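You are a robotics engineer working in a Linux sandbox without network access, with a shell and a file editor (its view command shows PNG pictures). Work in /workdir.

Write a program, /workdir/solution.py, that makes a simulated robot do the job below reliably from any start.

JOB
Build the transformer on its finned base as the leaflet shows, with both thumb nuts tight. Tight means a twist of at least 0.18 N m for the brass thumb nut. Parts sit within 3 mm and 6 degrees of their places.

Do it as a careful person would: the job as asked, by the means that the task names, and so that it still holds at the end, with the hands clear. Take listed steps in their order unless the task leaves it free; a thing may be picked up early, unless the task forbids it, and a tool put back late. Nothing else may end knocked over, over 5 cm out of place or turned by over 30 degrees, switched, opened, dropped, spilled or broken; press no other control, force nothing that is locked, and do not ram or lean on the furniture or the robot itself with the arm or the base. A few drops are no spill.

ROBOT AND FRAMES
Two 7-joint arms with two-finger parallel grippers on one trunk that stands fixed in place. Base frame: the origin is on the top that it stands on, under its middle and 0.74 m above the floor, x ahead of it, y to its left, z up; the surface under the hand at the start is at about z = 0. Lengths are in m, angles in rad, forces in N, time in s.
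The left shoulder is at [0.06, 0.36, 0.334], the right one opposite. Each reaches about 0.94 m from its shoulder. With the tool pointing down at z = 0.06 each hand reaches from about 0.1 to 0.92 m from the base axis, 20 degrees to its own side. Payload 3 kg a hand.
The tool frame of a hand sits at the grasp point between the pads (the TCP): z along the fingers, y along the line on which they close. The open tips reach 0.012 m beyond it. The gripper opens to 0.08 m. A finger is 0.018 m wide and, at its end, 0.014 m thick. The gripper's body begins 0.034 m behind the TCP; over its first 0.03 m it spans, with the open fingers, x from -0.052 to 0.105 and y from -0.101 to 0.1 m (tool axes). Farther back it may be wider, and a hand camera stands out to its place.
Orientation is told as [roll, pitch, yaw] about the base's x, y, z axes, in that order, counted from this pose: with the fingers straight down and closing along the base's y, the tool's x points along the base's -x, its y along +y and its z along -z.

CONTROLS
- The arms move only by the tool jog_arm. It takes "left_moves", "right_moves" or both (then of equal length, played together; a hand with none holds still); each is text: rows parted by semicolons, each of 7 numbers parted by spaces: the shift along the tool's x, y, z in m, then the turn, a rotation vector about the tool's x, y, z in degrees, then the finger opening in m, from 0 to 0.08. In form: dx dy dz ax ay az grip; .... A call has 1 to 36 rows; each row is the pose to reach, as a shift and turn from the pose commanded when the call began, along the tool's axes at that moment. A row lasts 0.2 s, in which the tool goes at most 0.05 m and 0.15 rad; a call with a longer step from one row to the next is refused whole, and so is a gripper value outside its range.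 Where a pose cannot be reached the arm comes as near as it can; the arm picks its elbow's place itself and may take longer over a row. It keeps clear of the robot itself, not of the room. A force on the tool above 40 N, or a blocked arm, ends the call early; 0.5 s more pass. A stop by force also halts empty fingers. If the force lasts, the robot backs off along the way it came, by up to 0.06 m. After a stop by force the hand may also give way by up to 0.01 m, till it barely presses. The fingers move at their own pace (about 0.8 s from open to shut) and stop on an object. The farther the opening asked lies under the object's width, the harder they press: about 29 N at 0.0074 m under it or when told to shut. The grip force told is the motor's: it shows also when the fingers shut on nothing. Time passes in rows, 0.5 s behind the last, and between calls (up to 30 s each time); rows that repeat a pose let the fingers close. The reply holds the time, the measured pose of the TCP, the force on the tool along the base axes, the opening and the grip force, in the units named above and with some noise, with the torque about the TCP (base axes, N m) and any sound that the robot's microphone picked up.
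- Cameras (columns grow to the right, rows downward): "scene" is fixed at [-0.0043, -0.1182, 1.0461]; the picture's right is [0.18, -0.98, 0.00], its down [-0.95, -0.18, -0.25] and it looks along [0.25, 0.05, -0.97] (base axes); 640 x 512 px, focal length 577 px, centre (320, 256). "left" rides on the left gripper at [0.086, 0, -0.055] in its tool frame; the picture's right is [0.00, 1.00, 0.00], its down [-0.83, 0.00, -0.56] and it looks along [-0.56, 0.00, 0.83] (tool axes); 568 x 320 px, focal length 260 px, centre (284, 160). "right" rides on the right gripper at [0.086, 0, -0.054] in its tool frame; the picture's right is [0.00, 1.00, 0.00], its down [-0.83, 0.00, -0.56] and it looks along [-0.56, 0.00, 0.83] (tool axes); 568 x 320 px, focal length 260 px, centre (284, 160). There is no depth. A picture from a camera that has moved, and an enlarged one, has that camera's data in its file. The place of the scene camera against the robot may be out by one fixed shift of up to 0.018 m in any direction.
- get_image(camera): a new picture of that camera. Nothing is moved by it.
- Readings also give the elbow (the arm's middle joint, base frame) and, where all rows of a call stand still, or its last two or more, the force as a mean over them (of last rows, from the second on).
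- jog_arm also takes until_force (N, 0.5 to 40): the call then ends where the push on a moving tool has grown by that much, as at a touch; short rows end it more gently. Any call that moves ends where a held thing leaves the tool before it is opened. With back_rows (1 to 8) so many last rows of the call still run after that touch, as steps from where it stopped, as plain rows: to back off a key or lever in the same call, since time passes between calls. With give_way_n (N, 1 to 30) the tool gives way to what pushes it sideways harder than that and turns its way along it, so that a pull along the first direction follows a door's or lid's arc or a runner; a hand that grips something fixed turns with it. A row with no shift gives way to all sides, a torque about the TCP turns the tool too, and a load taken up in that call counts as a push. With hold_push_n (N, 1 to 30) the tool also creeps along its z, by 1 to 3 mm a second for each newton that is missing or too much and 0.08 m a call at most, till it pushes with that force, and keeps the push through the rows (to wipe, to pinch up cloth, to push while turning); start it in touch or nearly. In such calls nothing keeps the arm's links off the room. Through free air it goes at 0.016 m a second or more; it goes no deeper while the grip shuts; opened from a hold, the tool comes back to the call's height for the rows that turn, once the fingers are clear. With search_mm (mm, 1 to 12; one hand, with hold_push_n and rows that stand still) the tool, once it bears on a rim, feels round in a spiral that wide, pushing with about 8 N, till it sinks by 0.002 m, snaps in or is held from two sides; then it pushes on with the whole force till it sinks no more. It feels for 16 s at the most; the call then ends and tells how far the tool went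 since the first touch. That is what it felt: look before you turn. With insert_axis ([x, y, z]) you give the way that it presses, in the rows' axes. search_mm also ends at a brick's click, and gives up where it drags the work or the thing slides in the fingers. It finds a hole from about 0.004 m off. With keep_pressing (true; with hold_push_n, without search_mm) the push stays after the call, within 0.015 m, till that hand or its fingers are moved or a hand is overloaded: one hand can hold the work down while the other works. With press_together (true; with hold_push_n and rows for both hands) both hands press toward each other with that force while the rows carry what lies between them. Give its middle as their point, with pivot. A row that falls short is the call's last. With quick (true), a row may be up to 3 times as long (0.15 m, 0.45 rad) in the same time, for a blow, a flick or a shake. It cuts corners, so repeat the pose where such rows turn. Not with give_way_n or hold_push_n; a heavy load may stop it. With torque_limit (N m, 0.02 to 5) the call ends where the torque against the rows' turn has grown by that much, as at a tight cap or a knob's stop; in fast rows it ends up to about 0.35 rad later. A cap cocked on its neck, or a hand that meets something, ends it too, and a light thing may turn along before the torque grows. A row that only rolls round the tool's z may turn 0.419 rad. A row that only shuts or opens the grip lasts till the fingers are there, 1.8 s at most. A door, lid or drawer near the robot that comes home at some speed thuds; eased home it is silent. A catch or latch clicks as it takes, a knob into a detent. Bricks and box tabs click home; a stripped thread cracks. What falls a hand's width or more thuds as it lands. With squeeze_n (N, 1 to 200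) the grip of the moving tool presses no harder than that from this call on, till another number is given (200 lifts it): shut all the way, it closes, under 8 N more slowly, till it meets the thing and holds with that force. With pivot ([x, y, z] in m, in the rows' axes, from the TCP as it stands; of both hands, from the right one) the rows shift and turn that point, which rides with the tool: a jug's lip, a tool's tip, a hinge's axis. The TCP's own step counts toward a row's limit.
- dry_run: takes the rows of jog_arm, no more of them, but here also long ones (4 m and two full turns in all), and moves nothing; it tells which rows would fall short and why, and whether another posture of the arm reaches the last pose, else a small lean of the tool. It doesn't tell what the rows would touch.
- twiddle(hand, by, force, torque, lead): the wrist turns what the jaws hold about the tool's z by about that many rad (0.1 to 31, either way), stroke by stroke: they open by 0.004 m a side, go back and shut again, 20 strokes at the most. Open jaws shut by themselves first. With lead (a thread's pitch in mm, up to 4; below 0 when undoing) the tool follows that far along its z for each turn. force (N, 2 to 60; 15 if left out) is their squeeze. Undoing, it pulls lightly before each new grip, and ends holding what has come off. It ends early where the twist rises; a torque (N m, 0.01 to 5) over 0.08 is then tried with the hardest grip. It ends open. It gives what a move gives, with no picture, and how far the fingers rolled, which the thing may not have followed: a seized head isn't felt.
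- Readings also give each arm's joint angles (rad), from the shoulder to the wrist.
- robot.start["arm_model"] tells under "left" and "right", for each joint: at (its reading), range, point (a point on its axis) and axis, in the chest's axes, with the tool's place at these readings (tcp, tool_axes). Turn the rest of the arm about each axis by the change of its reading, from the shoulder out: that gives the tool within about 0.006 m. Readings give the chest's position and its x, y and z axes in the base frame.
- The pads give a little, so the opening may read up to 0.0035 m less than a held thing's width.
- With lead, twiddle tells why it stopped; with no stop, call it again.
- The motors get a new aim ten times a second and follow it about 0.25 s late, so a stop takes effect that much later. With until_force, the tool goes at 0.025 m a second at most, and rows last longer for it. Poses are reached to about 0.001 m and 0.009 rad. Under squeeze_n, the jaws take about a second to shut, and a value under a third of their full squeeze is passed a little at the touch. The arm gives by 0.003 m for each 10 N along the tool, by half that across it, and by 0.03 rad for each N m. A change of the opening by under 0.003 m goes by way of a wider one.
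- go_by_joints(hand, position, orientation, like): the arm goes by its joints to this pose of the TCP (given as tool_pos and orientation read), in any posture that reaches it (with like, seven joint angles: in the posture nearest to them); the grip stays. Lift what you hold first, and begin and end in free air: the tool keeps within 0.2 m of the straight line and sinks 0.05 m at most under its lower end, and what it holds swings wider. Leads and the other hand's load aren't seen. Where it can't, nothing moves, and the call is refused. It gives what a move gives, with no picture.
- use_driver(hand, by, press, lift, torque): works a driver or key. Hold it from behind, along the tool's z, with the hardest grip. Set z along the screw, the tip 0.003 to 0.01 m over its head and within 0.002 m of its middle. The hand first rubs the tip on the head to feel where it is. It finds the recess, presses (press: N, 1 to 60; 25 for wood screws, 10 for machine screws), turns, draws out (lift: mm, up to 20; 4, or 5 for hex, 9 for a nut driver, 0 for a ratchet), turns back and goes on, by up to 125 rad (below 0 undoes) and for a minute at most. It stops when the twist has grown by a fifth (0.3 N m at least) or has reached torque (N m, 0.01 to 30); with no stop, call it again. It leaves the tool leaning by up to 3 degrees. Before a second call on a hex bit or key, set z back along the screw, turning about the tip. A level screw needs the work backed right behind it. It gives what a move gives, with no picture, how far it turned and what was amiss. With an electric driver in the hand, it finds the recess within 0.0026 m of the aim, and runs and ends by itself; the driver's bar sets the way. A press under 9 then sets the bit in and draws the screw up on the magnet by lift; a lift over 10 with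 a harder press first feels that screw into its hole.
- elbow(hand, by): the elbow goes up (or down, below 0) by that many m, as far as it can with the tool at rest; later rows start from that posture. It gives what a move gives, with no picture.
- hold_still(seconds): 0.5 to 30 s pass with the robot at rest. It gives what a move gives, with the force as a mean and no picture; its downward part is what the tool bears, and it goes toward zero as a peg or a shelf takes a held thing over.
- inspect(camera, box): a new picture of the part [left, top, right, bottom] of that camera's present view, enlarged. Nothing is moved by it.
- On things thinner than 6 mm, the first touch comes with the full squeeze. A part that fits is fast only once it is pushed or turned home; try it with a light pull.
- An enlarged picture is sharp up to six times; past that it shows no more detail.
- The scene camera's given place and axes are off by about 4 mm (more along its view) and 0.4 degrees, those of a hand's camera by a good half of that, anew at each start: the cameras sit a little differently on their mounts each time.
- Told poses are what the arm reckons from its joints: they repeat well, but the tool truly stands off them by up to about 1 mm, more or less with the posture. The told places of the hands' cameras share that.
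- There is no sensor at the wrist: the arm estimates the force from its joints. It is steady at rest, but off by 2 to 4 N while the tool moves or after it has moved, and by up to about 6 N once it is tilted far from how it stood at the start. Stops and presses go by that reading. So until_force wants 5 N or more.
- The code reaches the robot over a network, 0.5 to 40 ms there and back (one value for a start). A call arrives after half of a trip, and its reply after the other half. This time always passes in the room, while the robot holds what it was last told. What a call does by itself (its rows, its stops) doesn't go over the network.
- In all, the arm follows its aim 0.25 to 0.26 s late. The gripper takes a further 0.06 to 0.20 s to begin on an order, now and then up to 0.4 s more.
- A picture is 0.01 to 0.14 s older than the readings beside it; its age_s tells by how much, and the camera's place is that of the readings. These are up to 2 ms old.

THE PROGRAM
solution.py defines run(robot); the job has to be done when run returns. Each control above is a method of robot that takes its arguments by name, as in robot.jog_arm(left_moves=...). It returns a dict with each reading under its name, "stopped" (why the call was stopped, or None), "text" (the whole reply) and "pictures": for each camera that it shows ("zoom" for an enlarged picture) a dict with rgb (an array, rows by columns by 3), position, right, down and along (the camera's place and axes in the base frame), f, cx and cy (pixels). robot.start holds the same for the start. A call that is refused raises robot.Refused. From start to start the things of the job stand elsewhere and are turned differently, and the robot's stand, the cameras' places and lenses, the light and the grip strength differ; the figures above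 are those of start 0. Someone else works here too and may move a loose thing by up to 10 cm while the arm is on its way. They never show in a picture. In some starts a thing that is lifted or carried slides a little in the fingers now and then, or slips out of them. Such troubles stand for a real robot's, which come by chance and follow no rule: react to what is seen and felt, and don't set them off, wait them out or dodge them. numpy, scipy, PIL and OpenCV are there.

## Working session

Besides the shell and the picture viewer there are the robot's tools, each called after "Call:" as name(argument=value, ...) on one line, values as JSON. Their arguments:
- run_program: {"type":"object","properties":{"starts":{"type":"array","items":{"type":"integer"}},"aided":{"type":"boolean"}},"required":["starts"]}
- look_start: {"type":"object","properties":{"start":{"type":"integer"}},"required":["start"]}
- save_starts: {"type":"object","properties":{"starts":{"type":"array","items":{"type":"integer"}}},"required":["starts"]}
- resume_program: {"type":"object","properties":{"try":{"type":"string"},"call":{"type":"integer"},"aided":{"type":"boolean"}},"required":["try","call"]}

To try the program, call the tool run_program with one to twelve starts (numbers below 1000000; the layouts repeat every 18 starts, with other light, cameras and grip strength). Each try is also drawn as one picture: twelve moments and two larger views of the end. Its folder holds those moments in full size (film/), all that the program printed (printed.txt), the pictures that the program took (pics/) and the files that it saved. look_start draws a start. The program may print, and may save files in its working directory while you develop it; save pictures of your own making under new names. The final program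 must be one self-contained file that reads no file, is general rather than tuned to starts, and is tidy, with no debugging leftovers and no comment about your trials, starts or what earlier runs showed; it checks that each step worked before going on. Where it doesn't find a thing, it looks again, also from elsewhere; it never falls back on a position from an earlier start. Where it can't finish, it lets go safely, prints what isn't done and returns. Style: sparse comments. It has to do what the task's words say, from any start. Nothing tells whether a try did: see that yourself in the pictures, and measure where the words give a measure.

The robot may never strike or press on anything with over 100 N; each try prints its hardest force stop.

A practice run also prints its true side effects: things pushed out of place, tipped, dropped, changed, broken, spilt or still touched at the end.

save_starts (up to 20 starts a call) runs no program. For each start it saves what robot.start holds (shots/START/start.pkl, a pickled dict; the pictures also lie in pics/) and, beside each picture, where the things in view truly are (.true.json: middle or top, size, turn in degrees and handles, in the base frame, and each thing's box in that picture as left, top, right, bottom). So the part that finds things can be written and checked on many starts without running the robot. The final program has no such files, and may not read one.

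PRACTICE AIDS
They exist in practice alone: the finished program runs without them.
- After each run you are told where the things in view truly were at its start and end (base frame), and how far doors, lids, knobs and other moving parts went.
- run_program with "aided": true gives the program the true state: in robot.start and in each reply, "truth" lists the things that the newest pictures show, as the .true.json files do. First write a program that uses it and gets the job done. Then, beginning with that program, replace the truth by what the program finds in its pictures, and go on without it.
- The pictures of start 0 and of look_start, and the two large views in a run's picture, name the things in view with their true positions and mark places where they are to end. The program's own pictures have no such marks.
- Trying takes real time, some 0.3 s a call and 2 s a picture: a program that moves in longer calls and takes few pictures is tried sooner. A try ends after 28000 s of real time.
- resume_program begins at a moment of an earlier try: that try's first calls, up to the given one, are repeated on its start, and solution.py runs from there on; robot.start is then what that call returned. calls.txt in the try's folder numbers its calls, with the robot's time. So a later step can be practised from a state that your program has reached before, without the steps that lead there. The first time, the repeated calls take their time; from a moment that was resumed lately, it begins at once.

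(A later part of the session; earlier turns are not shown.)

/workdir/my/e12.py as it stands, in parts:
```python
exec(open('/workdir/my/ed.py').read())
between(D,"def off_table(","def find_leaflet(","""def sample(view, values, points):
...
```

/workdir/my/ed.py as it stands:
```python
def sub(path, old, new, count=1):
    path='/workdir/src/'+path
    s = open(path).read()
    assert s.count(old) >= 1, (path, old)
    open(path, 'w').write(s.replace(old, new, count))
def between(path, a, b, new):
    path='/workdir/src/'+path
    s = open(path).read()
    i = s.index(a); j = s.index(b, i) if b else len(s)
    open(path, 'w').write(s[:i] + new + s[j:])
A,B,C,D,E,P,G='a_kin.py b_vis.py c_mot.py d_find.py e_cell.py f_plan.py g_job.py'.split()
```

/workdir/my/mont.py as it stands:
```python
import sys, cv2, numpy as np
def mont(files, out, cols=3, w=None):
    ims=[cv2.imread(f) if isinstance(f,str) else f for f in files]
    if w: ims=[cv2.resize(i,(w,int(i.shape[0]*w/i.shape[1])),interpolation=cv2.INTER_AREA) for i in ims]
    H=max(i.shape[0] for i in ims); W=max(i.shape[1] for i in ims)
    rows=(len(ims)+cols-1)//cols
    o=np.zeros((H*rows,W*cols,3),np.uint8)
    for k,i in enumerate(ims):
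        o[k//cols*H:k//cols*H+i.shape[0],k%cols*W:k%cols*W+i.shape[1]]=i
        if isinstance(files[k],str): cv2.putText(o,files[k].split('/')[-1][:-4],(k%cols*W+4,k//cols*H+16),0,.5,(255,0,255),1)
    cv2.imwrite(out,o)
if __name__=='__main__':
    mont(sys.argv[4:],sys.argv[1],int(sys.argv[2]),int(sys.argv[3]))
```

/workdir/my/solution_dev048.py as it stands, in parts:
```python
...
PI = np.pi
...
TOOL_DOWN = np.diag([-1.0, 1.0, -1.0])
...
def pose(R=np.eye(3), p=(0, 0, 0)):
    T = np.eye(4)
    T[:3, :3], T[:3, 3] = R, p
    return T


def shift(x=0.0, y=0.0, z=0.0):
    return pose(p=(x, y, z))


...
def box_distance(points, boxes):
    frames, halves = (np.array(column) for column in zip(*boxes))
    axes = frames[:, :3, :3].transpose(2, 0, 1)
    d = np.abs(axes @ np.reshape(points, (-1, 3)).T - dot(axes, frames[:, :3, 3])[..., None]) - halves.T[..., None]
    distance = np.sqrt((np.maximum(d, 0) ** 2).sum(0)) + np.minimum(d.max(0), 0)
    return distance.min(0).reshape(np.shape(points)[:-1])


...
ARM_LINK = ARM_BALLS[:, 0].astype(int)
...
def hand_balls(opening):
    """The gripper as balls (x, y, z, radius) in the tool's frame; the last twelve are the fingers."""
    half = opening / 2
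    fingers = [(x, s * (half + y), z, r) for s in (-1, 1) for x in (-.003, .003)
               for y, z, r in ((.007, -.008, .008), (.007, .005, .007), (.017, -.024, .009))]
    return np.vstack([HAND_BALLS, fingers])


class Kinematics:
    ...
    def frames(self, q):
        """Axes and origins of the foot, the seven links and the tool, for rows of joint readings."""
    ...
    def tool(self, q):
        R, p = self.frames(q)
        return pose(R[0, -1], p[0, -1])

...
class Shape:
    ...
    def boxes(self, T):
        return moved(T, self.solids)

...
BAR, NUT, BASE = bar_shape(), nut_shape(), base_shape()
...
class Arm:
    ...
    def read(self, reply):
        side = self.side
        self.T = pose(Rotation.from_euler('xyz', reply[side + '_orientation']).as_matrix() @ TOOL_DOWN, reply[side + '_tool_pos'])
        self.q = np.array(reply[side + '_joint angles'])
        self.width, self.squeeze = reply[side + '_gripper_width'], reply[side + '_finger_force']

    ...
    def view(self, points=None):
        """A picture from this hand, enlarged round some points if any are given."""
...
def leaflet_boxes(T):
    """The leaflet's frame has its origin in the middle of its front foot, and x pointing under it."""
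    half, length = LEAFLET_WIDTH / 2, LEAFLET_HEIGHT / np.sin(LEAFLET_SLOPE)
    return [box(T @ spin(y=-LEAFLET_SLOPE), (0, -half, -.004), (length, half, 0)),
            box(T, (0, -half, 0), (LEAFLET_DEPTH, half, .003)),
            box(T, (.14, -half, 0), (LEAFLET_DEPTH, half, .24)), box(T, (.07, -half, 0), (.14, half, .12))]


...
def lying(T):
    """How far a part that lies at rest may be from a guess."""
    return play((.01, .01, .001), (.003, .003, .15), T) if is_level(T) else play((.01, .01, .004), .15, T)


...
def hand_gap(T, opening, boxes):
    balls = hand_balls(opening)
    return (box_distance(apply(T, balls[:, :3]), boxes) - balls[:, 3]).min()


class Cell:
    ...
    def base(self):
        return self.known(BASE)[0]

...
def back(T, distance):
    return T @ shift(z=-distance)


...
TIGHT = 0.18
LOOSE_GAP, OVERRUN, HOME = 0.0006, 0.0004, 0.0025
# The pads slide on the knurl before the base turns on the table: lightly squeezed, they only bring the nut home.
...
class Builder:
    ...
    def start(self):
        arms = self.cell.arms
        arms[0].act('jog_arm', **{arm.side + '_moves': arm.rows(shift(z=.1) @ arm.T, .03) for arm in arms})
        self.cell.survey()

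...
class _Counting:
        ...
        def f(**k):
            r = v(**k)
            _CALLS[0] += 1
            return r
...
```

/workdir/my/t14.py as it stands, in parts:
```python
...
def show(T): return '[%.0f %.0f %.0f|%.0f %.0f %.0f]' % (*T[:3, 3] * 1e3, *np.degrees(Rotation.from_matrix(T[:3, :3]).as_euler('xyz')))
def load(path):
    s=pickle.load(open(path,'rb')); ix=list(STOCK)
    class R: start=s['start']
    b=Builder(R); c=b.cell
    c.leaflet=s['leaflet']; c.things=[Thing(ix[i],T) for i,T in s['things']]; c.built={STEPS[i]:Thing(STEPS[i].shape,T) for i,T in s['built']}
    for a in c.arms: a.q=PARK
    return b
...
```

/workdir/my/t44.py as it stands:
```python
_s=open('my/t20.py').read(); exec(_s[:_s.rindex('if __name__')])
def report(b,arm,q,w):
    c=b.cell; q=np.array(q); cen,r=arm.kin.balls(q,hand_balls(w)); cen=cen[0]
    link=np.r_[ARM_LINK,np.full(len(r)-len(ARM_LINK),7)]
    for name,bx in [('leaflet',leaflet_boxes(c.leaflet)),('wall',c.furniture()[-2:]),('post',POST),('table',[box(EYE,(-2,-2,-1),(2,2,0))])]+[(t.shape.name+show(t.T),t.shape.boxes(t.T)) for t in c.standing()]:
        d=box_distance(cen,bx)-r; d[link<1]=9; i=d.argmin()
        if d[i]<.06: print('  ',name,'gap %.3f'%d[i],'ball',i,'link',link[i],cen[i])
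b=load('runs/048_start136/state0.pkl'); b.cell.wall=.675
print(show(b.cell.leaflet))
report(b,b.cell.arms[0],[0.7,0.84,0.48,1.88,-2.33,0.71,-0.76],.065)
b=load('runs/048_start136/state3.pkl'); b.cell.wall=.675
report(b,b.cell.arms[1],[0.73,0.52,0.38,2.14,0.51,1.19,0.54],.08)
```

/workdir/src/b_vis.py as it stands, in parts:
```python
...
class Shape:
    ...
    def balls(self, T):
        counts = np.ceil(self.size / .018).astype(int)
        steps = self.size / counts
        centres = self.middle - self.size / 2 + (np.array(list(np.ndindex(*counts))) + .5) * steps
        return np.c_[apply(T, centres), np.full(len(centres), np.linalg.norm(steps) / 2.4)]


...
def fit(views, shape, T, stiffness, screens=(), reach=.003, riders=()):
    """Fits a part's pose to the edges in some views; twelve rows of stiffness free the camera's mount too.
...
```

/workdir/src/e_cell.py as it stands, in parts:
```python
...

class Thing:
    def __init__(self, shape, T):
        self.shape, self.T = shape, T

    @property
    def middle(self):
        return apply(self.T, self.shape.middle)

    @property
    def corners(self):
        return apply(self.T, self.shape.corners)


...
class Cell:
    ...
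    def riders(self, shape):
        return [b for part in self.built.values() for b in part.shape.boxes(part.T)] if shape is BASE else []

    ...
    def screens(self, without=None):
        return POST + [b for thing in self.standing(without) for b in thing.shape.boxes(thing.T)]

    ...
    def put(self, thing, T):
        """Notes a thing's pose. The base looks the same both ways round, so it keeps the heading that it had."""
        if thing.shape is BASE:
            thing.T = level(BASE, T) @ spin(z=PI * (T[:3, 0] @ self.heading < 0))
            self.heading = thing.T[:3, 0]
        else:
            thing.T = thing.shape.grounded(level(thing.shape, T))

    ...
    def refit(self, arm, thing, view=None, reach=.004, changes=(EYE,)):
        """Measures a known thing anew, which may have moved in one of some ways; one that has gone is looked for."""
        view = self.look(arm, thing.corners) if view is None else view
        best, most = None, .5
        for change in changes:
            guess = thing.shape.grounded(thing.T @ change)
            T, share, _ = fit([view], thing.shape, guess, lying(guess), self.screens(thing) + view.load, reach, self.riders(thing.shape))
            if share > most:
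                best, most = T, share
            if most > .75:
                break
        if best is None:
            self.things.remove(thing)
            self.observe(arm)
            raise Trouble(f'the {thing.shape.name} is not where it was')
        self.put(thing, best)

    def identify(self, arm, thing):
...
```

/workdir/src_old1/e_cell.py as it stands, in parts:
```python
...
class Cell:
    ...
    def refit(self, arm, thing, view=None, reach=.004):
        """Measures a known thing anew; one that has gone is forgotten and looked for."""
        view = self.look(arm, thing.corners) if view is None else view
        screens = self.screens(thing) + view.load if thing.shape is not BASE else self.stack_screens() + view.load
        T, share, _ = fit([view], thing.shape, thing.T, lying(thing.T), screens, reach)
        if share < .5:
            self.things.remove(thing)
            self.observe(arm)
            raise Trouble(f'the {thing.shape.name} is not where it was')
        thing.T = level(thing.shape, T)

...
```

```bash
cd /workdir; python3 - <<'E'
exec(open('my/ed.py').read())
between(E,"        best, most = None, .5\n","        if best is None:\n            self.things.remove(thing)","""
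        def better(best, guesses, enough):
            for guess in map(thing.shape.grounded, guesses):
                if best[1] < enough:
                    other = fit([view], thing.shape, guess, lying(guess), self.screens(thing) + view.load, reach, self.riders(thing.shape))
                    best = max(best, other[:2], key=lambda f: f[1])
            return best

        T, share = better((thing.T, 0), [thing.T @ change for change in changes], .75)
        T, share = better((T, share), [shift(*step) @ T for step in SIDESTEPS], .85)
""")
sub(E,"        if best is None:\n            self.things.remove(thing)","        if share < .5:\n            self.things.remove(thing)")
sub(E,"        self.put(thing, best)\n","        self.put(thing, T)\n")
sub(E,"\n\nclass Thing:","\n# A fit can settle on edges that run beside the right ones, so a poor one is begun again from these shifts.\nSIDESTEPS = [(.0015 * np.cos(a), .0015 * np.sin(a)) for a in np.arange(6) * PI / 3]\n\n\nclass Thing:")
sub(G,"LOOSE_GAP, OVERRUN, HOME = 0.0006","LOOSE_GAP, OVERRUN, HOME = 0.0008")
E
sed -n '/def refit/,/def identify/p' src/e_cell.py; cat runs/048_start136/printed.txt; grep -n -B14 -A6 "leant" runs/048_start136/dev.txt | cut -c1-330 | head -60
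```

```text
    def refit(self, arm, thing, view=None, reach=.004, changes=(EYE,)):
        """Measures a known thing anew, which may have moved in one of some ways; one that has gone is looked for."""
        view = self.look(arm, thing.corners) if view is None else view

        def better(best, guesses, enough):
            for guess in map(thing.shape.grounded, guesses):
                if best[1] < enough:
                    other = fit([view], thing.shape, guess, lying(guess), self.screens(thing) + view.load, reach, self.riders(thing.shape))
                    best = max(best, other[:2], key=lambda f: f[1])
            return best

        T, share = better((thing.T, 0), [thing.T @ change for change in changes], .75)
        T, share = better((T, share), [shift(*step) @ T for step in SIDESTEPS], .85)
        if share < .5:
            self.things.remove(thing)
            self.observe(arm)
            raise Trouble(f'the {thing.shape.name} is not where it was')
        self.put(thing, T)

    def identify(self, arm, thing):
lower core: the left arm was stopped: stopped in row 6 (left hand): the arm was blocked; the commanded pose is now the measured one
lower core: the left arm was stopped: stopped in row 8 (left hand): the held thing left the tool; the commanded pose is now the measured one
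upper core: the right arm was stopped: stopped in row 3 (right hand): the force on the tool passed its limit at 40 N (the readings are from after the stop); the commanded pose is now the measured one
upper core: the left arm was stopped: stopped in row 8 (left hand): the held thing left the tool; the commanded pose is now the measured one
clamp bar: the clamp bar is not where it was
The transformer is built and both nuts are tight.
31-[50 50s] >> reach_for 
32-[55 64s]   recognise#21 core [ 212. -173.   16.] None
33-[55 64s]   fit#22 refit core share 0.84 n 217 d [1.7 3.4 0.2|-0.1 -0.1 -0.1] 
34-[56 66s] left jog_arm move<reach_for  p [ 229.4 -168.7   54.3] err [-0.5 0.5 0.3|0.1 0.1 0.0] w 80.0 ff 0.0 F [ 0.9 -2.7  0.2] q [ 1.02  0.57  0.16  2.06  0.53  0.74 -2.3 ]  
35-[57 66s]   fit#23 refit core share 0.76 n 233 d [0.2 0.1 -0.2|-0.1 -0.1 -0.1] 
36-[58 68s] left jog_arm move<reach_for  p [ 223.3 -169.5   38.9] err [0.7 0.3 0.2|0.1 0.1 0.0] w 80.0 ff 0.1 F [ 0.3 -2.3  0.7] q [ 1.04  0.6   0.14  2.05  0.55  0.71 -2.32]  
37-[59 69s] left jog_arm feel_to<reach_for {'until_force': 8} p [ 214.7 -171.1   22.5] err [-0.1 -0.4 -0.0|0.1 0.1 0.0] w 80.0 ff 0.1 F [ 0.9 -2.2 -0.1] q [ 1.05  0.64  0.16  2.05  0.56  0.68 -2.32]  
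38-[59 69s] >> pick 
39-[60 71s] left jog_arm set_grip<grab {'squeeze_n': 200} p [ 214.7 -171.1   22.6] err [0.0 0.0 0.1|-0.3 -0.6 0.0] w 64.9 ff 32.5 F [ 0.6 -2.3 -0.9] q [ 1.05  0.63  0.16  2.05  0.56  0.66 -2.32]  
40-[61 73s] left jog_arm pick<g  p [ 272.4 -163.7  149.6] err [0.8 0.2 -0.1|0.1 0.0 -0.0] w 64.9 ff 32.6 F [-0.5 -0.6 -4.1] q [ 0.99  0.39  0.09  2.03  0.47  0.94 -2.27]  
41-[62 73s]   fit#24 check_load core share 0.87 n 230 d [0.2 0.1 -0.5|0.6 0.2 -0.0] 
42-[62 73s] >> lay_down 
43-[66 79s]   fit#25 check_load core share 0.98 n 230 d [-0.0 -0.1 0.0|-0.0 0.1 0.0] 
44-[67 81s] left jog_arm move<lay_down  p [ 355.4 -246.4   30.8] err [0.0 0.3 1.4|0.1 0.2 0.5] w 64.9 ff 32.7 F [ 1.2 -2.3 -2.7] q [ 0.7   0.84  0.48  1.88 -2.33  0.71 -0.76] stopped in row 6 (left hand): the arm was blocked; the commanded pose is now the measured one 
45:[67 81s] TEXT time: 81.2 | left joints allow a turn about the tool's z of: [3.665, -3.491] | the left forearm leant on something, up to 11 N | stops so far: 1 | stopped in row 6 (left hand): the arm was blocked; the commanded pose is now the measured one
46-[67 81s] !! lay_down the left arm was stopped: stopped in row 6 (left hand): the arm was blocked; the commanded pose is now the measured one
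47-[67 81s] !! pick the left arm was stopped: stopped in row 6 (left hand): the arm was blocked; the commanded pose is now the measured one
48-[67 81s] >> recover lower core 
49-[68 83s] left jog_arm recover<g  p [ 355.4 -246.3  170. ] err [0.0 0.1 0.0|0.0 0.0 -0.1] w 64.9 ff 33.0 F [ 0.5 -2.3 -1.4] q [ 0.65  0.52  0.52  2.   -2.05  0.56 -0.96]  
50-[69 83s] >> lay_down 
51-[75 92s]   fit#26 check_load core share 0.86 n 230 d [0.0 0.1 0.1|0.1 0.0 -0.0] 
```

```bash
cd /workdir; grep -n -B12 -A5 "hardest press\|above 40\|force on" runs/048_start136/dev.txt | grep -v "fit#" | cut -c1-420 | tail -24; OMP_NUM_THREADS=1 python3 my/t44.py
```

```text
327-[317 457s] left jog_arm recover<g  p [ 372.6 -283.9  167. ] err [0.7 -0.2 -0.1|-0.1 -0.1 0.0] w 40.0 ff 0.1 F [-0.4 -1.6 -1.3] q [ 1.01  1.1   0.12  0.73  0.1   1.7  -2.63]  
328-[319 457s]   recognise#129 core [ 339. -269.   30.] None
--
490-[468 644s] right jog_arm set_grip<grab {'squeeze_n': 200} p [ 428.5 -381.5   15.5] err [0.0 0.0 0.0|0.0 0.0 0.0] w 25.2 ff 32.9 F [-0.7 -0.7  0.1] q [-2.   -0.66  2.24  2.62  1.44  0.5  -1.05]  
491-[469 646s] right jog_arm pick<g  p [ 427.6 -380.9  155. ] err [-0.5 0.3 -0.5|0.0 0.0 0.0] w 25.2 ff 33.3 F [-0.7 -0.7 -1.4] q [-1.24 -0.56  1.34  2.76  0.89  0.73 -0.68]  
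493-[470 646s] >> insert right first nut
496-[476 651s] right jog_arm move<line_up  p [305.  -60.1 135.3] err [-0.2 -1.2 0.2|0.1 -0.2 -0.1] w 25.2 ff 33.1 F [-0.5  1.  -0.1] q [-0.48 -0.48  1.53  2.71  0.87  0.63 -0.54]  
499-[478 652s] right jog_arm move<line_up  p [305.5 -58.5 132.7] err [0.5 0.4 0.2|0.1 0.0 -0.2] w 25.2 ff 32.6 F [-1.1  0.8 -0.1] q [-0.5  -0.47  1.55  2.71  0.87  0.62 -0.54]  
502:[480 654s] right jog_arm insert<g {'until_force': 6} p [305.  -59.  122.4] err [-0.1 -0.2 3.8|0.2 -0.1 -0.1] w 25.1 ff 33.4 F [ 0.4 -1.1  1.3] q [-0.57 -0.45  1.62  2.71  0.89  0.58 -0.55] stopped in row 7 (right hand): the force on the tool changed by as much as was asked; the commanded pose now l 
503-[481 656s] right jog_arm insert<g {'hold_push_n': np.float64(11.133333333333333), 'give_way_n': 2} p [305.  -59.  122.3] err [0.0 0.0 -0.1|0.1 -0.1 -0.0] w 25.1 ff 33.0 F [-0.2  0.5 10.6] q [-0.57 -0.44  1.62  2.71  0.89  0.57 -0.55]  
506-[482 656s] LEFT [5.88 5.88 5.83 5.83 5.79 5.79 5.74 5.74]
507-[483 658s] right jog_arm set_in<advance  p [304.1 -60.7 121.9] err [-0.9 -1.7 -0.5|-0.1 1.3 -137.3] w 25.1 ff 33.1 F [-1.6 -2.5  8.5] q [-0.55 -0.87  1.63  2.67  1.25  0.93  1.63]  
--
608-[561 788s] left jog_arm move<reach_for  p [ 239.5 -201.1   32.6] err [0.7 -0.1 -0.4|-0.1 -0.3 -0.0] w 49.8 ff 0.0 F [-0.4 -2.3  1.4] q [ 0.98  0.65  0.26  2.03 -0.34  0.5  -0.08]  
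609-[562 790s] left jog_arm feel_to<reach_for {'until_force': 8} p [ 238.4 -201.1   15.1] err [-0.4 -0.1 0.1|-0.1 -0.3 -0.0] w 49.8 ff 0.1 F [ 0.7 -1.  -0.3] q [ 1.02  0.68  0.23  2.02 -0.33  0.47 -0.08]  
610-[562 790s] >> pick 
611-[563 792s] left jog_arm set_grip<grab {'squeeze_n': 200} p [ 238.4 -200.7   15.4] err [0.0 0.4 0.3|-0.1 0.4 -0.1] w 24.8 ff 32.8 F [-0.3 -1.2  1.2] q [ 1.01  0.68  0.23  2.02 -0.32  0.47 -0.09]  
612-[564 794s] left jog_arm pick<g  p [ 238.4 -201.   154.7] err [-0.3 -0.7 -0.7|0.1 -0.0 -0.0] w 24.8 ff 33.2 F [-0.2 -1.8  0.6] q [ 0.92  0.38  0.35  2.07 -0.2   0.72 -0.18]  
614-[565 794s] >> insert left second nut
617-[570 797s] left jog_arm move<line_up  p [236.2   4.6 134.3] err [-0.1 0.2 0.2|-0.4 0.2 0.0] w 24.8 ff 33.4 F [ 2.2 -0.9  0.8] q [ 0.41 -0.06  0.72  2.75  0.09  0.43  0.27]  
620:[572 800s] left jog_arm insert<g {'until_force': 6} p [236.3   5.1 121.7] err [-0.3 0.8 4.4|-0.3 0.1 -0.1] w 24.8 ff 33.3 F [ 2.3 -0.8  1.4] q [ 0.4  -0.    0.71  2.75  0.01  0.39  0.33] stopped in row 8 (left hand): the force on the tool changed by as much as was asked; the commanded pose now li 
621-[573 801s] left jog_arm insert<g {'hold_push_n': np.float64(11.1), 'give_way_n': 2} p [236.3   5.1 121.6] err [0.0 0.0 -0.1|0.4 -0.0 -0.2] w 24.8 ff 32.9 F [ 0.3  0.1 10.9] q [ 0.4  -0.    0.71  2.74  0.    0.39  0.34]  
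624-[574 801s] LEFT [5.43 5.43 5.4  5.4  5.34 5.34 5.31 5.31]
625-[575 804s] left jog_arm set_in<advance  p [236.9   3.9 121. ] err [0.6 -1.2 -0.7|1.0 0.5 147.8] w 24.8 ff 33.4 F [-1.2 -2.6  8.7] q [ 0.37  0.01  0.74  2.74  0.    0.39 -3.37]  
[413 87 0|0 0 -8]
   leaflet gap 0.034 ball 35 link 7 [ 0.37  -0.157  0.064]
   table gap 0.019 ball 51 link 7 [ 0.305 -0.2    0.033]
   core[212 -173 33|180 -0 96] gap 0.044 ball 54 link 7 [ 0.286 -0.202  0.043]
   base[270 -27 0|0 -0 -43] gap -0.000 ball 35 link 7 [0.223 0.014 0.127]
   core[270 -27 26|-0 0 137] gap 0.052 ball 35 link 7 [0.223 0.014 0.127]
   blue coil[270 -27 53|-0 0 137] gap 0.040 ball 35 link 7 [0.223 0.014 0.127]
```

```bash
cd /workdir; grep -n -B9 -A3 "passed its limit" runs/048_start136/dev.txt | cut -c1-380 | head -16; sed -n 29,30p runs/048_start136/dev.txt | cut -c1-400; cat > my/t44b.py <<'E'
_s=open('my/t44.py').read(); exec(_s[:_s.index("b=load(")])
b=load('runs/048_start136/state0.pkl'); b.cell.wall=.675
arm=b.cell.arms[0]; q=np.array([0.7,0.84,0.48,1.88,-2.33,0.71,-0.76]); print(len(ARM_LINK))
R,p=arm.kin.frames(q); print(np.round(p[0],3))
cen,r=arm.kin.balls(q,hand_balls(.065)); cen=cen[0]
for i in range(20,len(ARM_LINK)): print(i,ARM_LINK[i],cen[i].round(3),r[i],'leaflet %.3f'%(box_distance(cen[i],leaflet_boxes(b.cell.leaflet))-r[i]),'table %.3f'%(cen[i,2]-r[i]))
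for t in b.cell.things: print(t.shape.name,show(t.T))
E
OMP_NUM_THREADS=1 python3 my/t44b.py; ls runs/048_start136/film; ls runs/048_start136/pics | sed -n 30,45p
```

```text
275-[265 373s] right jog_arm drag<g {'until_force': 18} p [81.1 73.3 47.7] err [4.8 -16.6 2.2|0.0 0.0 0.1] w 0.0 ff 25.8 F [-2.2  1.3  1.5] q [0.89 0.58 0.42 2.2  0.37 1.04 0.51] stopped in row 15 (right hand): the force on the tool changed by as much as was asked; the commanded pose now  
276-[266 374s] right jog_arm drag<g  p [80.8 73.1 59.2] err [-0.3 -0.2 -0.5|-0.0 0.0 -0.1] w 0.0 ff 25.4 F [-2.6  1.4  0.4] q [0.89 0.55 0.43 2.21 0.38 1.06 0.52]  
277-[267 376s] right jog_arm drag<g  p [112.3  90.2  94.2] err [0.4 -0.9 0.2|0.0 0.0 0.0] w 60.2 ff 0.1 F [-1.   0.3  0.8] q [0.85 0.51 0.42 2.13 0.35 1.18 0.53]  
278-[268 376s]   recognise#116 core [70. 73. 16.] [71.3 62.1 -1.1|0.0 0.0 102.9]
279-[268 376s] >> plan upper core
280-[268 376s] << plan ('right', '[71.3 62.1 0.0|-0.0 -0.0 102.9]', 'tool', '[76.2 63.2 22.5|0.0 51.6 12.9]', 0.14, 1.0, 'least', 0.4, None, ('[271.5 186.4 13.4|-81.4 -0.0 -32.1]', 'tool', '[282.9 204.6 21.7|0.0 -29.8 -122.1]')) cpu 3.3
281-[268 376s] >> reach_for 
282-[272 383s]   recognise#117 core [71. 62. 16.] [71.1 61.5 0.0|0.1 -0.0 102.6]
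283-[272 383s]   fit#118 refit core share 0.86 n 268 d [-0.5 0.3 0.0|0.1 -0.0 -0.3] 
284:[273 384s] right jog_arm move<reach_for  p [162.3  83.3  92.7] err [59.5 14.7 48.4|-0.2 -0.1 0.3] w 80.0 ff 0.0 F [-1.2 -0.5 -0.4] q [0.73 0.52 0.38 2.14 0.51 1.19 0.54] stopped in row 3 (right hand): the force on the tool passed its limit at 40 N (the readings are from after the 
285:[273 384s] TEXT time: 384.2 | right joints allow a turn about the tool's z of: [1.571, -5.061] | hardest press of base, trunk or arm so far: 45 N | stops so far: 3, the hardest at 40 N | stopped in row 3 (right hand): the force on the tool passed its limit at 40 N (the readings are from after the stop); the commanded pose is now the measured one
286:[273 384s] !! reach_for the right arm was stopped: stopped in row 3 (right hand): the force on the tool passed its limit at 40 N (the readings are from after the stop); the commanded pose is now the measured one
287-[273 384s] >> recover upper core 
288-[274 385s] right jog_arm set_grip<recover  p [162.4  83.2  92.8] err [0.1 -0.1 0.1|0.1 0.0 -0.1] w 80.0 ff 0.0 F [-1.1 -0.5 -0.3] q [0.73 0.52 0.38 2.14 0.51 1.19 0.54]  
289-[275 387s] right jog_arm recover<g  p [214.7  94.8 148.6] err [0.4 -0.3 -0.1|0.0 0.0 0.0] w 80.0 ff 0.0 F [-1.9 -0.4 -0.6] q [0.68 0.47 0.36 2.02 0.47 1.37 0.57]  
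[50 50s] >> plan lower core
[50 50s] << plan ('left', '[211.6 -172.9 32.5|180.0 -0.0 96.4]', 'tool', '[211.6 -172.9 22.5|-0.0 -25.8 -173.6]', 0.14, 1.69, 'least', 0.4, None, ('[347.5 -240.1 19.7|101.5 -0.0 51.4]', 'tool', '[355.2 -246.2 17.7|-0.0 52.8 141.4]')) cpu 3.5
35
[[ 0.06   0.36   0.334]
 [ 0.06   0.36   0.334]
 [ 0.06   0.36   0.334]
 [ 0.24   0.209  0.545]
 [ 0.253  0.148  0.49 ]
 [ 0.292 -0.121  0.207]
 [ 0.292 -0.121  0.207]
 [ 0.224 -0.145  0.156]
 [ 0.354 -0.248  0.032]]
20 3 [0.237 0.138 0.497] 0.054 leaflet 0.354 table 0.443
21 3 [0.204 0.119 0.511] 0.054 leaflet 0.386 table 0.457
22 3 [0.261 0.08  0.487] 0.055 leaflet 0.321 table 0.432
23 3 [0.298 0.041 0.446] 0.056 leaflet 0.262 table 0.390
24 4 [0.298 0.006 0.398] 0.055 leaflet 0.234 table 0.343
25 4 [ 0.291 -0.058  0.381] 0.045 leaflet 0.234 table 0.336
26 4 [ 0.285 -0.111  0.356] 0.032 leaflet 0.233 table 0.324
27 4 [ 0.283 -0.148  0.321] 0.032 leaflet 0.217 table 0.289
28 4 [ 0.281 -0.188  0.252] 0.05 leaflet 0.173 table 0.202
29 4 [ 0.288 -0.146  0.223] 0.05 leaflet 0.146 table 0.173
30 5 [ 0.292 -0.121  0.207] 0.05 leaflet 0.134 table 0.157
31 5 [ 0.257 -0.133  0.181] 0.045 leaflet 0.156 table 0.136
32 5 [ 0.2   -0.126  0.178] 0.046 leaflet 0.203 table 0.132
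33 5 [ 0.233 -0.152  0.147] 0.046 leaflet 0.160 table 0.101
34 6 [ 0.268 -0.18   0.114] 0.046 leaflet 0.122 table 0.068
base [267 -29 0|0 -0 -43]
yellow coil [312 107 0|0 0 67]
blue coil [238 321 0|0 -0 99]
core [212 -173 33|180 -0 96]
core [77 8 0|0 0 102]
nut [172 -281 0|0 -0 0]
clamp bar [330 -399 0|0 -0 3]
nut [429 -379 0|-0 0 0]
00_0s.png
01_36s.png
02_77s.png
03_123s.png
04_174s.png
05_244s.png
06_305s.png
07_448s.png
08_618s.png
09_761s.png
10_889s.png
11_1002s.png
017_zoom.png
020_left.json
020_left.png
021_zoom.json
021_zoom.png
022_zoom.json
022_zoom.png
023_zoom.json
023_zoom.png
030_right.json
030_right.png
031_zoom.json
031_zoom.png
032_zoom.json
032_zoom.png
034_right.json
```

```bash
cd /workdir; python3 my/mont.py my/a.png 2 900 runs/048_start136/film/02_77s.png runs/048_start136/film/06_305s.png; head -14 runs/048_start136/go.txt; sed -n 1,29p runs/048_start136/dev.txt | grep -v "recognise\|fit#" | cut -c1-250
```

```text
GO right -0.69 -0.53 -0.0 2.27 -0.0 1.51 -0.04 | -0.01 -0.0 0.01 0.0 0.01 -0.0 -0.0
GO right -1.3 -0.3 0.0 2.05 0.0 1.6 0.0 | 0.04 -0.0 -0.04 0.0 -0.01 0.0 0.01
GO left 0.45 -0.66 0.02 2.47 0.12 1.56 0.45 | -0.02 -0.01 0.01 0.0 0.01 -0.0 -0.01
GO left 0.37 -0.41 0.02 2.36 0.26 1.85 0.37 | -0.01 -0.0 0.01 0.0 -0.0 -0.0 -0.0
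GO left -0.19 -0.38 0.02 2.26 0.17 1.77 0.25 | 0.0 0.0 -0.0 -0.0 -0.0 0.0 -0.0
GO left -0.75 -0.34 0.01 2.15 0.09 1.68 0.12 | 0.02 -0.0 -0.01 -0.0 -0.0 -0.0 0.01
GO left -1.3 -0.3 0.0 2.05 0.0 1.6 0.0 | 0.04 0.0 -0.03 -0.0 -0.01 0.0 0.01
GO right -0.69 -0.38 0.2 2.2 0.17 1.76 0.11 | -0.02 -0.01 0.02 0.0 0.0 0.0 -0.01
GO right -0.12 -0.46 0.44 2.34 0.35 1.91 0.21 | -0.0 -0.0 0.0 0.0 -0.0 -0.0 -0.0
GO right -0.14 -0.7 0.42 2.43 0.3 1.62 0.13 | 0.02 0.01 -0.02 0.0 -0.01 -0.01 0.01
GO right -0.71 -0.5 0.2 2.24 0.15 1.61 0.07 | 0.02 0.01 -0.02 -0.0 -0.01 0.0 0.01
GO right -1.3 -0.3 0.0 2.05 0.0 1.6 0.0 | 0.05 0.0 -0.04 -0.0 -0.01 0.0 0.01
GO left -0.49 -0.37 0.66 2.37 -0.07 1.14 -0.52 | 0.03 0.01 -0.03 0.0 -0.01 0.0 0.01
GO left -0.04 0.06 0.97 2.51 -0.08 0.6 -1.14 | 0.06 -0.0 -0.06 0.0 0.01 0.0 -0.01
[1 2s] left jog_arm run<<module>  p [484.6   2.8 368. ]  w 80.0 ff 0.0 F [-0.9 -1.4 -0.2] q [ 0.61 -0.    0.09  1.98  0.    1.17  0.7 ]  
[1 2s] >> explore 
[16 7s] << explore wall 0.6737 cpu 3.1
[34 23s] STATE state0 34
[34 23s] >> plan lower core
[34 23s] << plan ('left', '[211.6 -172.9 32.5|180.0 -0.0 96.4]', 'tool', '[211.6 -172.9 22.5|-0.0 -25.8 -173.6]', 0.14, 1.54, 'least', 0.4, None, ('[347.5 -240.1 19.7|101.5 -0.0 51.4]', 'tool', '[355.2 -246.2 17.7|-0.0 52.8 141.4]')) cpu 3.6
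[34 23s] >> calibrate left
[50 50s] << calibrate [0.7 0.1 2.3|-0.1 0.2 -0.1] base [269.3 -26.9 0.0|-0.0 0.0 -43.2] cpu 2.3
[50 50s] >> plan lower core
```

View /workdir/my/a.png

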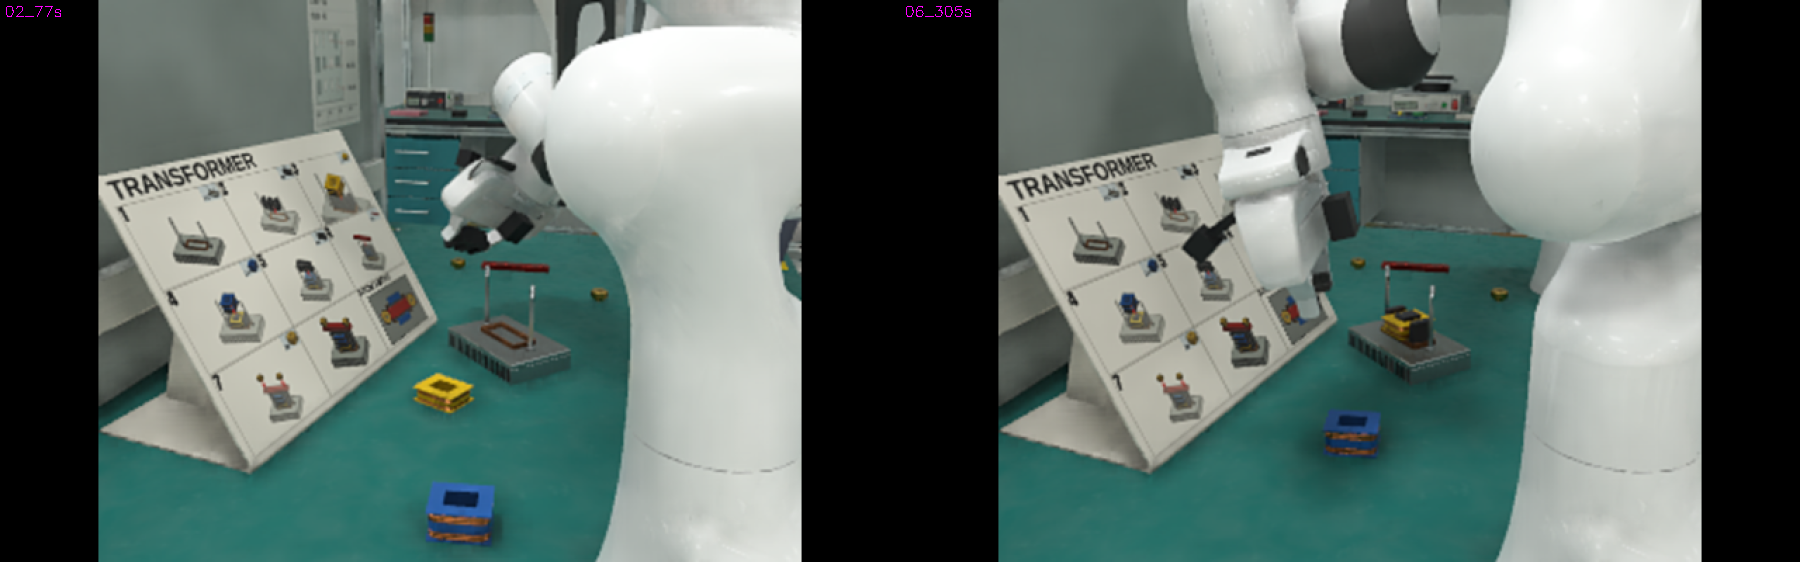

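```bash
cd /workdir; sed -n 62,68p runs/048_start136/calls.txt; grep -n -B3 "leant" runs/038_start21/dev.txt | cut -c1-330; cat > solution.py <<'E'
import numpy as np, cv2
def run(robot):
    print(robot.start['text'][:1500])
    r=robot.hold_still(seconds=.5); print(r['text'])
    b=robot.get_image(camera='scene')
E
```

```text
62 73.3 s inspect
63 75.5 s go_by_joints
64 77.4 s go_by_joints
65 79.2 s go_by_joints
66 79.2 s inspect
67 81.2 s jog_arm
68 83.3 s jog_arm
81-[80 107s] << plan ('right', '[131.0 256.8 0.0|-0.0 0.0 167.1]', 'tool', '[142.0 239.8 33.9|0.0 -14.3 90.0]', 0.14, 1.36, 'least', 0.15, array([-0.07, -0.07,  0.  ]), None) cpu 32.2
82-[80 107s] >> calibrate right
83-[86 150s] right go_by_joints go<gets_to  p [ 448.8 -504.7  367.8]  w 79.9 ff 0.0 F [ 0.2 -3.4  2.7] q [-0.73 -0.17  0.56  2.15 -0.38  1.62 -0.83] stopped (right hand): the force on the tool passed its limit at 40 N (the readings are from after the stop); t 
84:[86 150s] TEXT time: 149.6 | the right wrist leant on something, up to 52 N | hardest press of base, trunk or arm so far: 47 N | stops so far: 1, the hardest at 40 N | stopped (right hand): the force on the tool passed its limit at 40 N (the readings are from after the stop); the commanded pose is now the measured one
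85-[87 152s] right go_by_joints go<gets_to  p [ 449.6 -503.9  368.5]  w 79.9 ff 0.0 F [ 0.3 -2.3  2.4] q [-0.73 -0.17  0.56  2.15 -0.38  1.62 -0.84] stopped (right hand): the arm was blocked (hand on something outside); the commanded pose is now the measured  
86:[87 152s] TEXT time: 152.1 | the right wrist leant on something, up to 36 N | hardest press of base, trunk or arm so far: 47 N | stops so far: 2, the hardest at 40 N | stopped (right hand): the arm was blocked (hand on something outside); the commanded pose is now the measured one
87-[88 154s] right go_by_joints go<gets_to  p [ 440.3 -501.   361.1]  w 79.9 ff 0.0 F [ 1.3 -2.3  1.5] q [-0.72 -0.2   0.56  2.2  -0.36  1.59 -0.83] stopped (right hand): the arm was blocked; the commanded pose is now the measured one 
88:[88 154s] TEXT time: 153.9 | the right wrist leant on something, up to 43 N | hardest press of base, trunk or arm so far: 47 N | stops so far: 3, the hardest at 40 N | stopped (right hand): the arm was blocked; the commanded pose is now the measured one
--
133-[136 276s] << plan ('left', '[134.8 258.7 0.0|-0.0 0.0 167.7]', 'tool', '[141.0 238.9 33.9|0.0 -14.3 150.0]', 0.06, 1.13, 'least', 0.15, array([0.06, 0.03, 0.  ]), None) cpu 43.2
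134-[136 276s] >> reach_for 
135-[140 313s] right go_by_joints park<go  p [ 503.3 -303.7  271. ]  w 60.2 ff 0.1 F [ 1.1 -2.   1.9] q [-0.32  0.1   0.65  2.13 -0.48  1.51 -0.07] stopped (right hand): the force on the tool passed its limit at 40 N (the readings are from after the stop); t 
136:[140 313s] TEXT time: 313.4 | the right wrist leant on something, up to 47 N | hardest press of base, trunk or arm so far: 47 N | stops so far: 4, the hardest at 40 N | stopped (right hand): the force on the tool passed its limit at 40 N (the readings are from after the stop); the commanded pose is now the measured one
```

Call:
resume_program(try="048_start136", call=67)

```text
start 136: the program ran to its end; ended at 82 s after 2 calls; force stops 0; side effects: tx core b is still touched; picture: runs/051_start136/film.png
truly, at the start (base frame, m): transformer base middle [0.27, -0.027, 0.055], turned -43.0 degrees; wound coil middle [0.315, 0.108, 0.009], turned 67.0 degrees; wound coil middle [0.24, 0.322, 0.014], turned -81.0 degrees; ferrite core middle [0.215, -0.171, 0.016], turned -83.0 degrees; clamp bar middle [0.328, -0.4, 0.005], turned 3.0 degrees; brass thumb nut middle [0.428, -0.38, 0.008], turned 173.0 degrees; brass thumb nut middle [0.174, -0.276, 0.008], turned 10.0 degrees; leaflet middle [0.512, 0.077, 0.133], turned -98.0 degrees
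truly, at the end (base frame, m): transformer base middle [0.27, -0.027, 0.055], turned -43.0 degrees; wound coil middle [0.315, 0.108, 0.009], turned 67.0 degrees; wound coil middle [0.24, 0.322, 0.014], turned -81.0 degrees; ferrite core middle [0.36, -0.25, 0.029], turned -128.0 degrees; clamp bar middle [0.328, -0.4, 0.005], turned 3.0 degrees; brass thumb nut middle [0.174, -0.276, 0.008], turned 10.0 degrees; leaflet middle [0.512, 0.077, 0.133], turned -98.0 degrees
time: 81.2
left_tool_pos: [0.3554, -0.2462, 0.0308]
left_orientation: [0.004, 0.927, 2.475]
left_force: [1.2, -2.3, -2.7]
left_wrist_torque: [-0.06, 0.21, 0.09]
left_gripper_width: 0.0649
left_finger_force: 33.9
left_joint angles: [0.696, 0.841, 0.48, 1.881, -2.334, 0.707, -0.756]
left_elbow: [0.254, 0.1489, 0.4899]
right_tool_pos: [-0.2147, -0.6784, 0.4522]
right_orientation: [0.005, 0.209, -2.283]
right_force: [0.2, 0.3, 0.0]
right_wrist_torque: [0.05, -0.01, -0.04]
right_gripper_width: 0.08
right_finger_force: 0.0
right_joint angles: [-2.271, -0.302, -0.012, 2.053, 0.002, 1.6, 0.002]
right_elbow: [0.0689, -0.3482, 0.66]
left joints allow a turn about the tool's z of: [3.665, -3.491]
the left forearm leant on something, up to 11 N
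chest position: [0.0, 0.0001, 0.334]
chest axes: [[1.0, 0.0, 0.0], [0.0, 1.0, 0.0], [0.0, 0.0, 1.0]]
stops so far: 1
stopped in row 6 (left hand): the arm was blocked; the commanded pose is now the measured one
time: 82.2
left_tool_pos: [0.3554, -0.2462, 0.031]
left_orientation: [0.004, 0.927, 2.475]
left_force: [1.1, -2.4, -2.8]
left_mean force: [1.23, -2.31, -2.72]
left_wrist_torque: [-0.05, 0.15, 0.09]
left_gripper_width: 0.0649
left_finger_force: 33.1
left_joint angles: [0.696, 0.84, 0.48, 1.881, -2.334, 0.707, -0.756]
left_elbow: [0.254, 0.1489, 0.4899]
right_tool_pos: [-0.2147, -0.6784, 0.4522]
right_orientation: [0.005, 0.209, -2.283]
right_force: [0.1, 0.2, 0.2]
right_mean force: [0.07, 0.18, 0.0]
right_wrist_torque: [0.06, -0.01, -0.04]
right_gripper_width: 0.08
right_finger_force: 0.1
right_joint angles: [-2.271, -0.302, -0.012, 2.053, 0.002, 1.6, 0.002]
right_elbow: [0.0689, -0.3482, 0.66]
chest position: [0.0, 0.0001, 0.334]
chest axes: [[1.0, 0.0, 0.0], [0.0, 1.0, 0.0], [0.0, 0.0, 1.0]]
stops so far: 1
```

```bash
cd /workdir; cp my/solution_dev048.py solution.py; python3 - <<'E'
calls=[l.split() for l in open('runs/048_start136/calls.txt')]
go=[c[0] for c in calls if c[-1]=='go_by_joints']
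L=open('runs/048_start136/go.txt').read().split('\n')
for c,l in zip(go,L):
    if 62<=int(c)<=66 or 268<=int(c)<=273: print(c,l)
E
cat > my/t44c.py <<'E'
_s=open('my/t44.py').read(); exec(_s[:_s.index("b=load(")])
b=load('runs/048_start136/state3.pkl'); b.cell.wall=.675
arm=b.cell.arms[1]; q=np.array([0.73,0.52,0.38,2.14,0.51,1.19,0.54])
cen,r=arm.kin.balls(q,hand_balls(.08)); cen=cen[0]
print(show(arm.kin.tool(q)@pose(TOOL_DOWN)))
T=pose(Rotation.from_euler('xyz',[0,51.6,12.9],degrees=True).as_matrix()@TOOL_DOWN,(.0762,.0632,.0225))
for d in np.arange(0,.15,.01): print(d.round(2), round(hand_gap(back(T,d),.08,BASE.boxes(b.cell.base.T)),4))
E
OMP_NUM_THREADS=1 python3 my/t44c.py; cat runs/051_start136/film/../printed.txt >/dev/null; ls runs/051_start136/pics runs/051_start136/film
```

```text
63 GO left 0.91 0.42 0.23 2.09 -0.45 0.89 -1.85 | -0.02 0.0 0.02 0.0 -0.01 0.0 0.01
64 GO left 0.83 0.44 0.36 2.15 -1.38 0.84 -1.43 | 0.0 0.0 -0.0 -0.0 0.0 -0.0 -0.0
65 GO left 0.66 0.48 0.6 2.28 -2.22 0.75 -0.67 | 0.01 -0.0 -0.01 0.0 -0.01 -0.0 0.01
269 GO left -1.63 -0.3 0.0 2.05 0.0 1.6 0.0 | 0.05 0.0 -0.05 -0.0 -0.01 -0.0 0.01
270 GO right 0.75 0.5 0.33 2.1 0.51 1.26 0.53 | -0.03 0.0 0.04 0.0 -0.02 -0.01 0.01
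[164 84 92|-1 51 12]
0.0 0.0346
0.01 0.0369
0.02 0.0335
0.03 0.026
0.04 0.0185
0.05 0.0113
0.06 0.0045
0.07 -0.0003
0.08 -0.0016
0.09 0.0003
0.1 0.0015
0.11 -0.0005
0.12 0.0018
0.13 0.0068
0.14 0.014
runs/051_start136/film:
00_0s.png
01_5s.png
02_18s.png
03_23s.png
04_30s.png
05_36s.png
06_50s.png
07_59s.png
08_64s.png
09_71s.png
10_82s.png
11_82s.png

runs/051_start136/pics:
082_scene.json
082_scene.png
```

View /workdir/runs/051_start136/film.png

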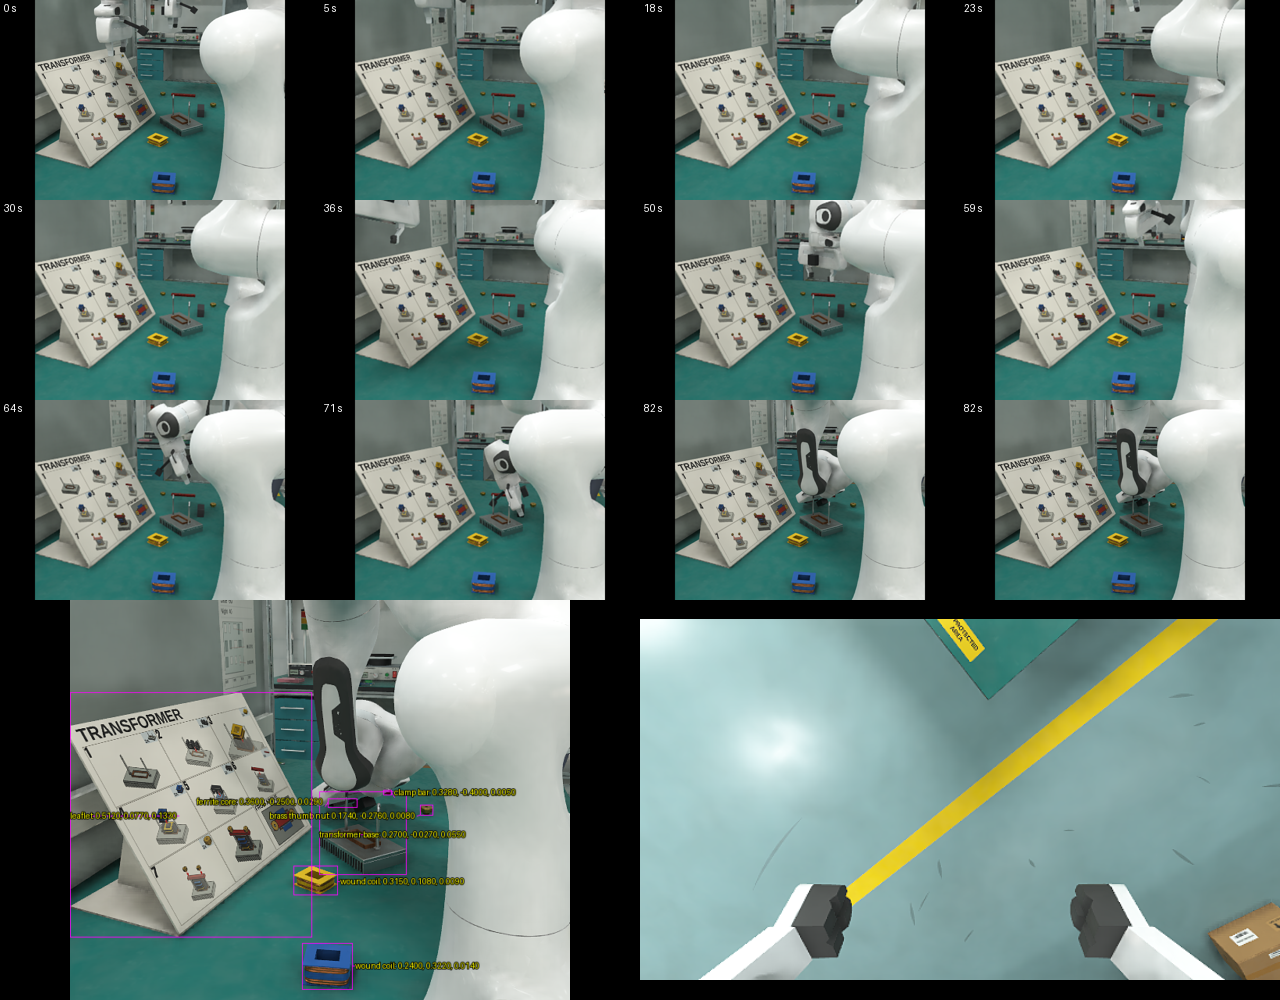

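```bash
cd /workdir; cat > my/t51.py <<'E'
_s=open('my/t44.py').read(); exec(_s[:_s.index("b=load(")])
import json
b=load('runs/048_start136/state0.pkl'); b.cell.wall=.675
j=json.load(open('runs/051_start136/pics/082_scene.json')); im=cv2.imread('runs/051_start136/pics/082_scene.png')
k=3; big=cv2.resize(im,None,fx=k,fy=k,interpolation=cv2.INTER_CUBIC); raw=big.copy()
R=np.c_[j['right'],j['down'],j['along']]
arm=b.cell.arms[0]; q=np.array([0.696, 0.84, 0.48, 1.881, -2.334, 0.707, -0.756])
cen,r=arm.kin.balls(q,hand_balls(.065)); cen=cen[0]
for i,(c,rr) in enumerate(zip(cen,r)):
    p=(c-j['position'])@R; uv=(j['f']*p[:2]/p[2]+[j['cx'],j['cy']])*k
    if 20<=i<35: cv2.circle(big,tuple(uv.astype(int)),int(j['f']*rr/p[2]*k),(0,0,255) if ARM_LINK[i]==4 else (255,0,0),1,cv2.LINE_AA); cv2.putText(big,str(i),tuple(uv.astype(int)),0,.5,(0,0,255),1)
cv2.imwrite('my/a.png',np.hstack([raw[200:900,500:1450],big[200:900,500:1450]]))
E
OMP_NUM_THREADS=1 python3 my/t51.py
```

```text
(no output)
```

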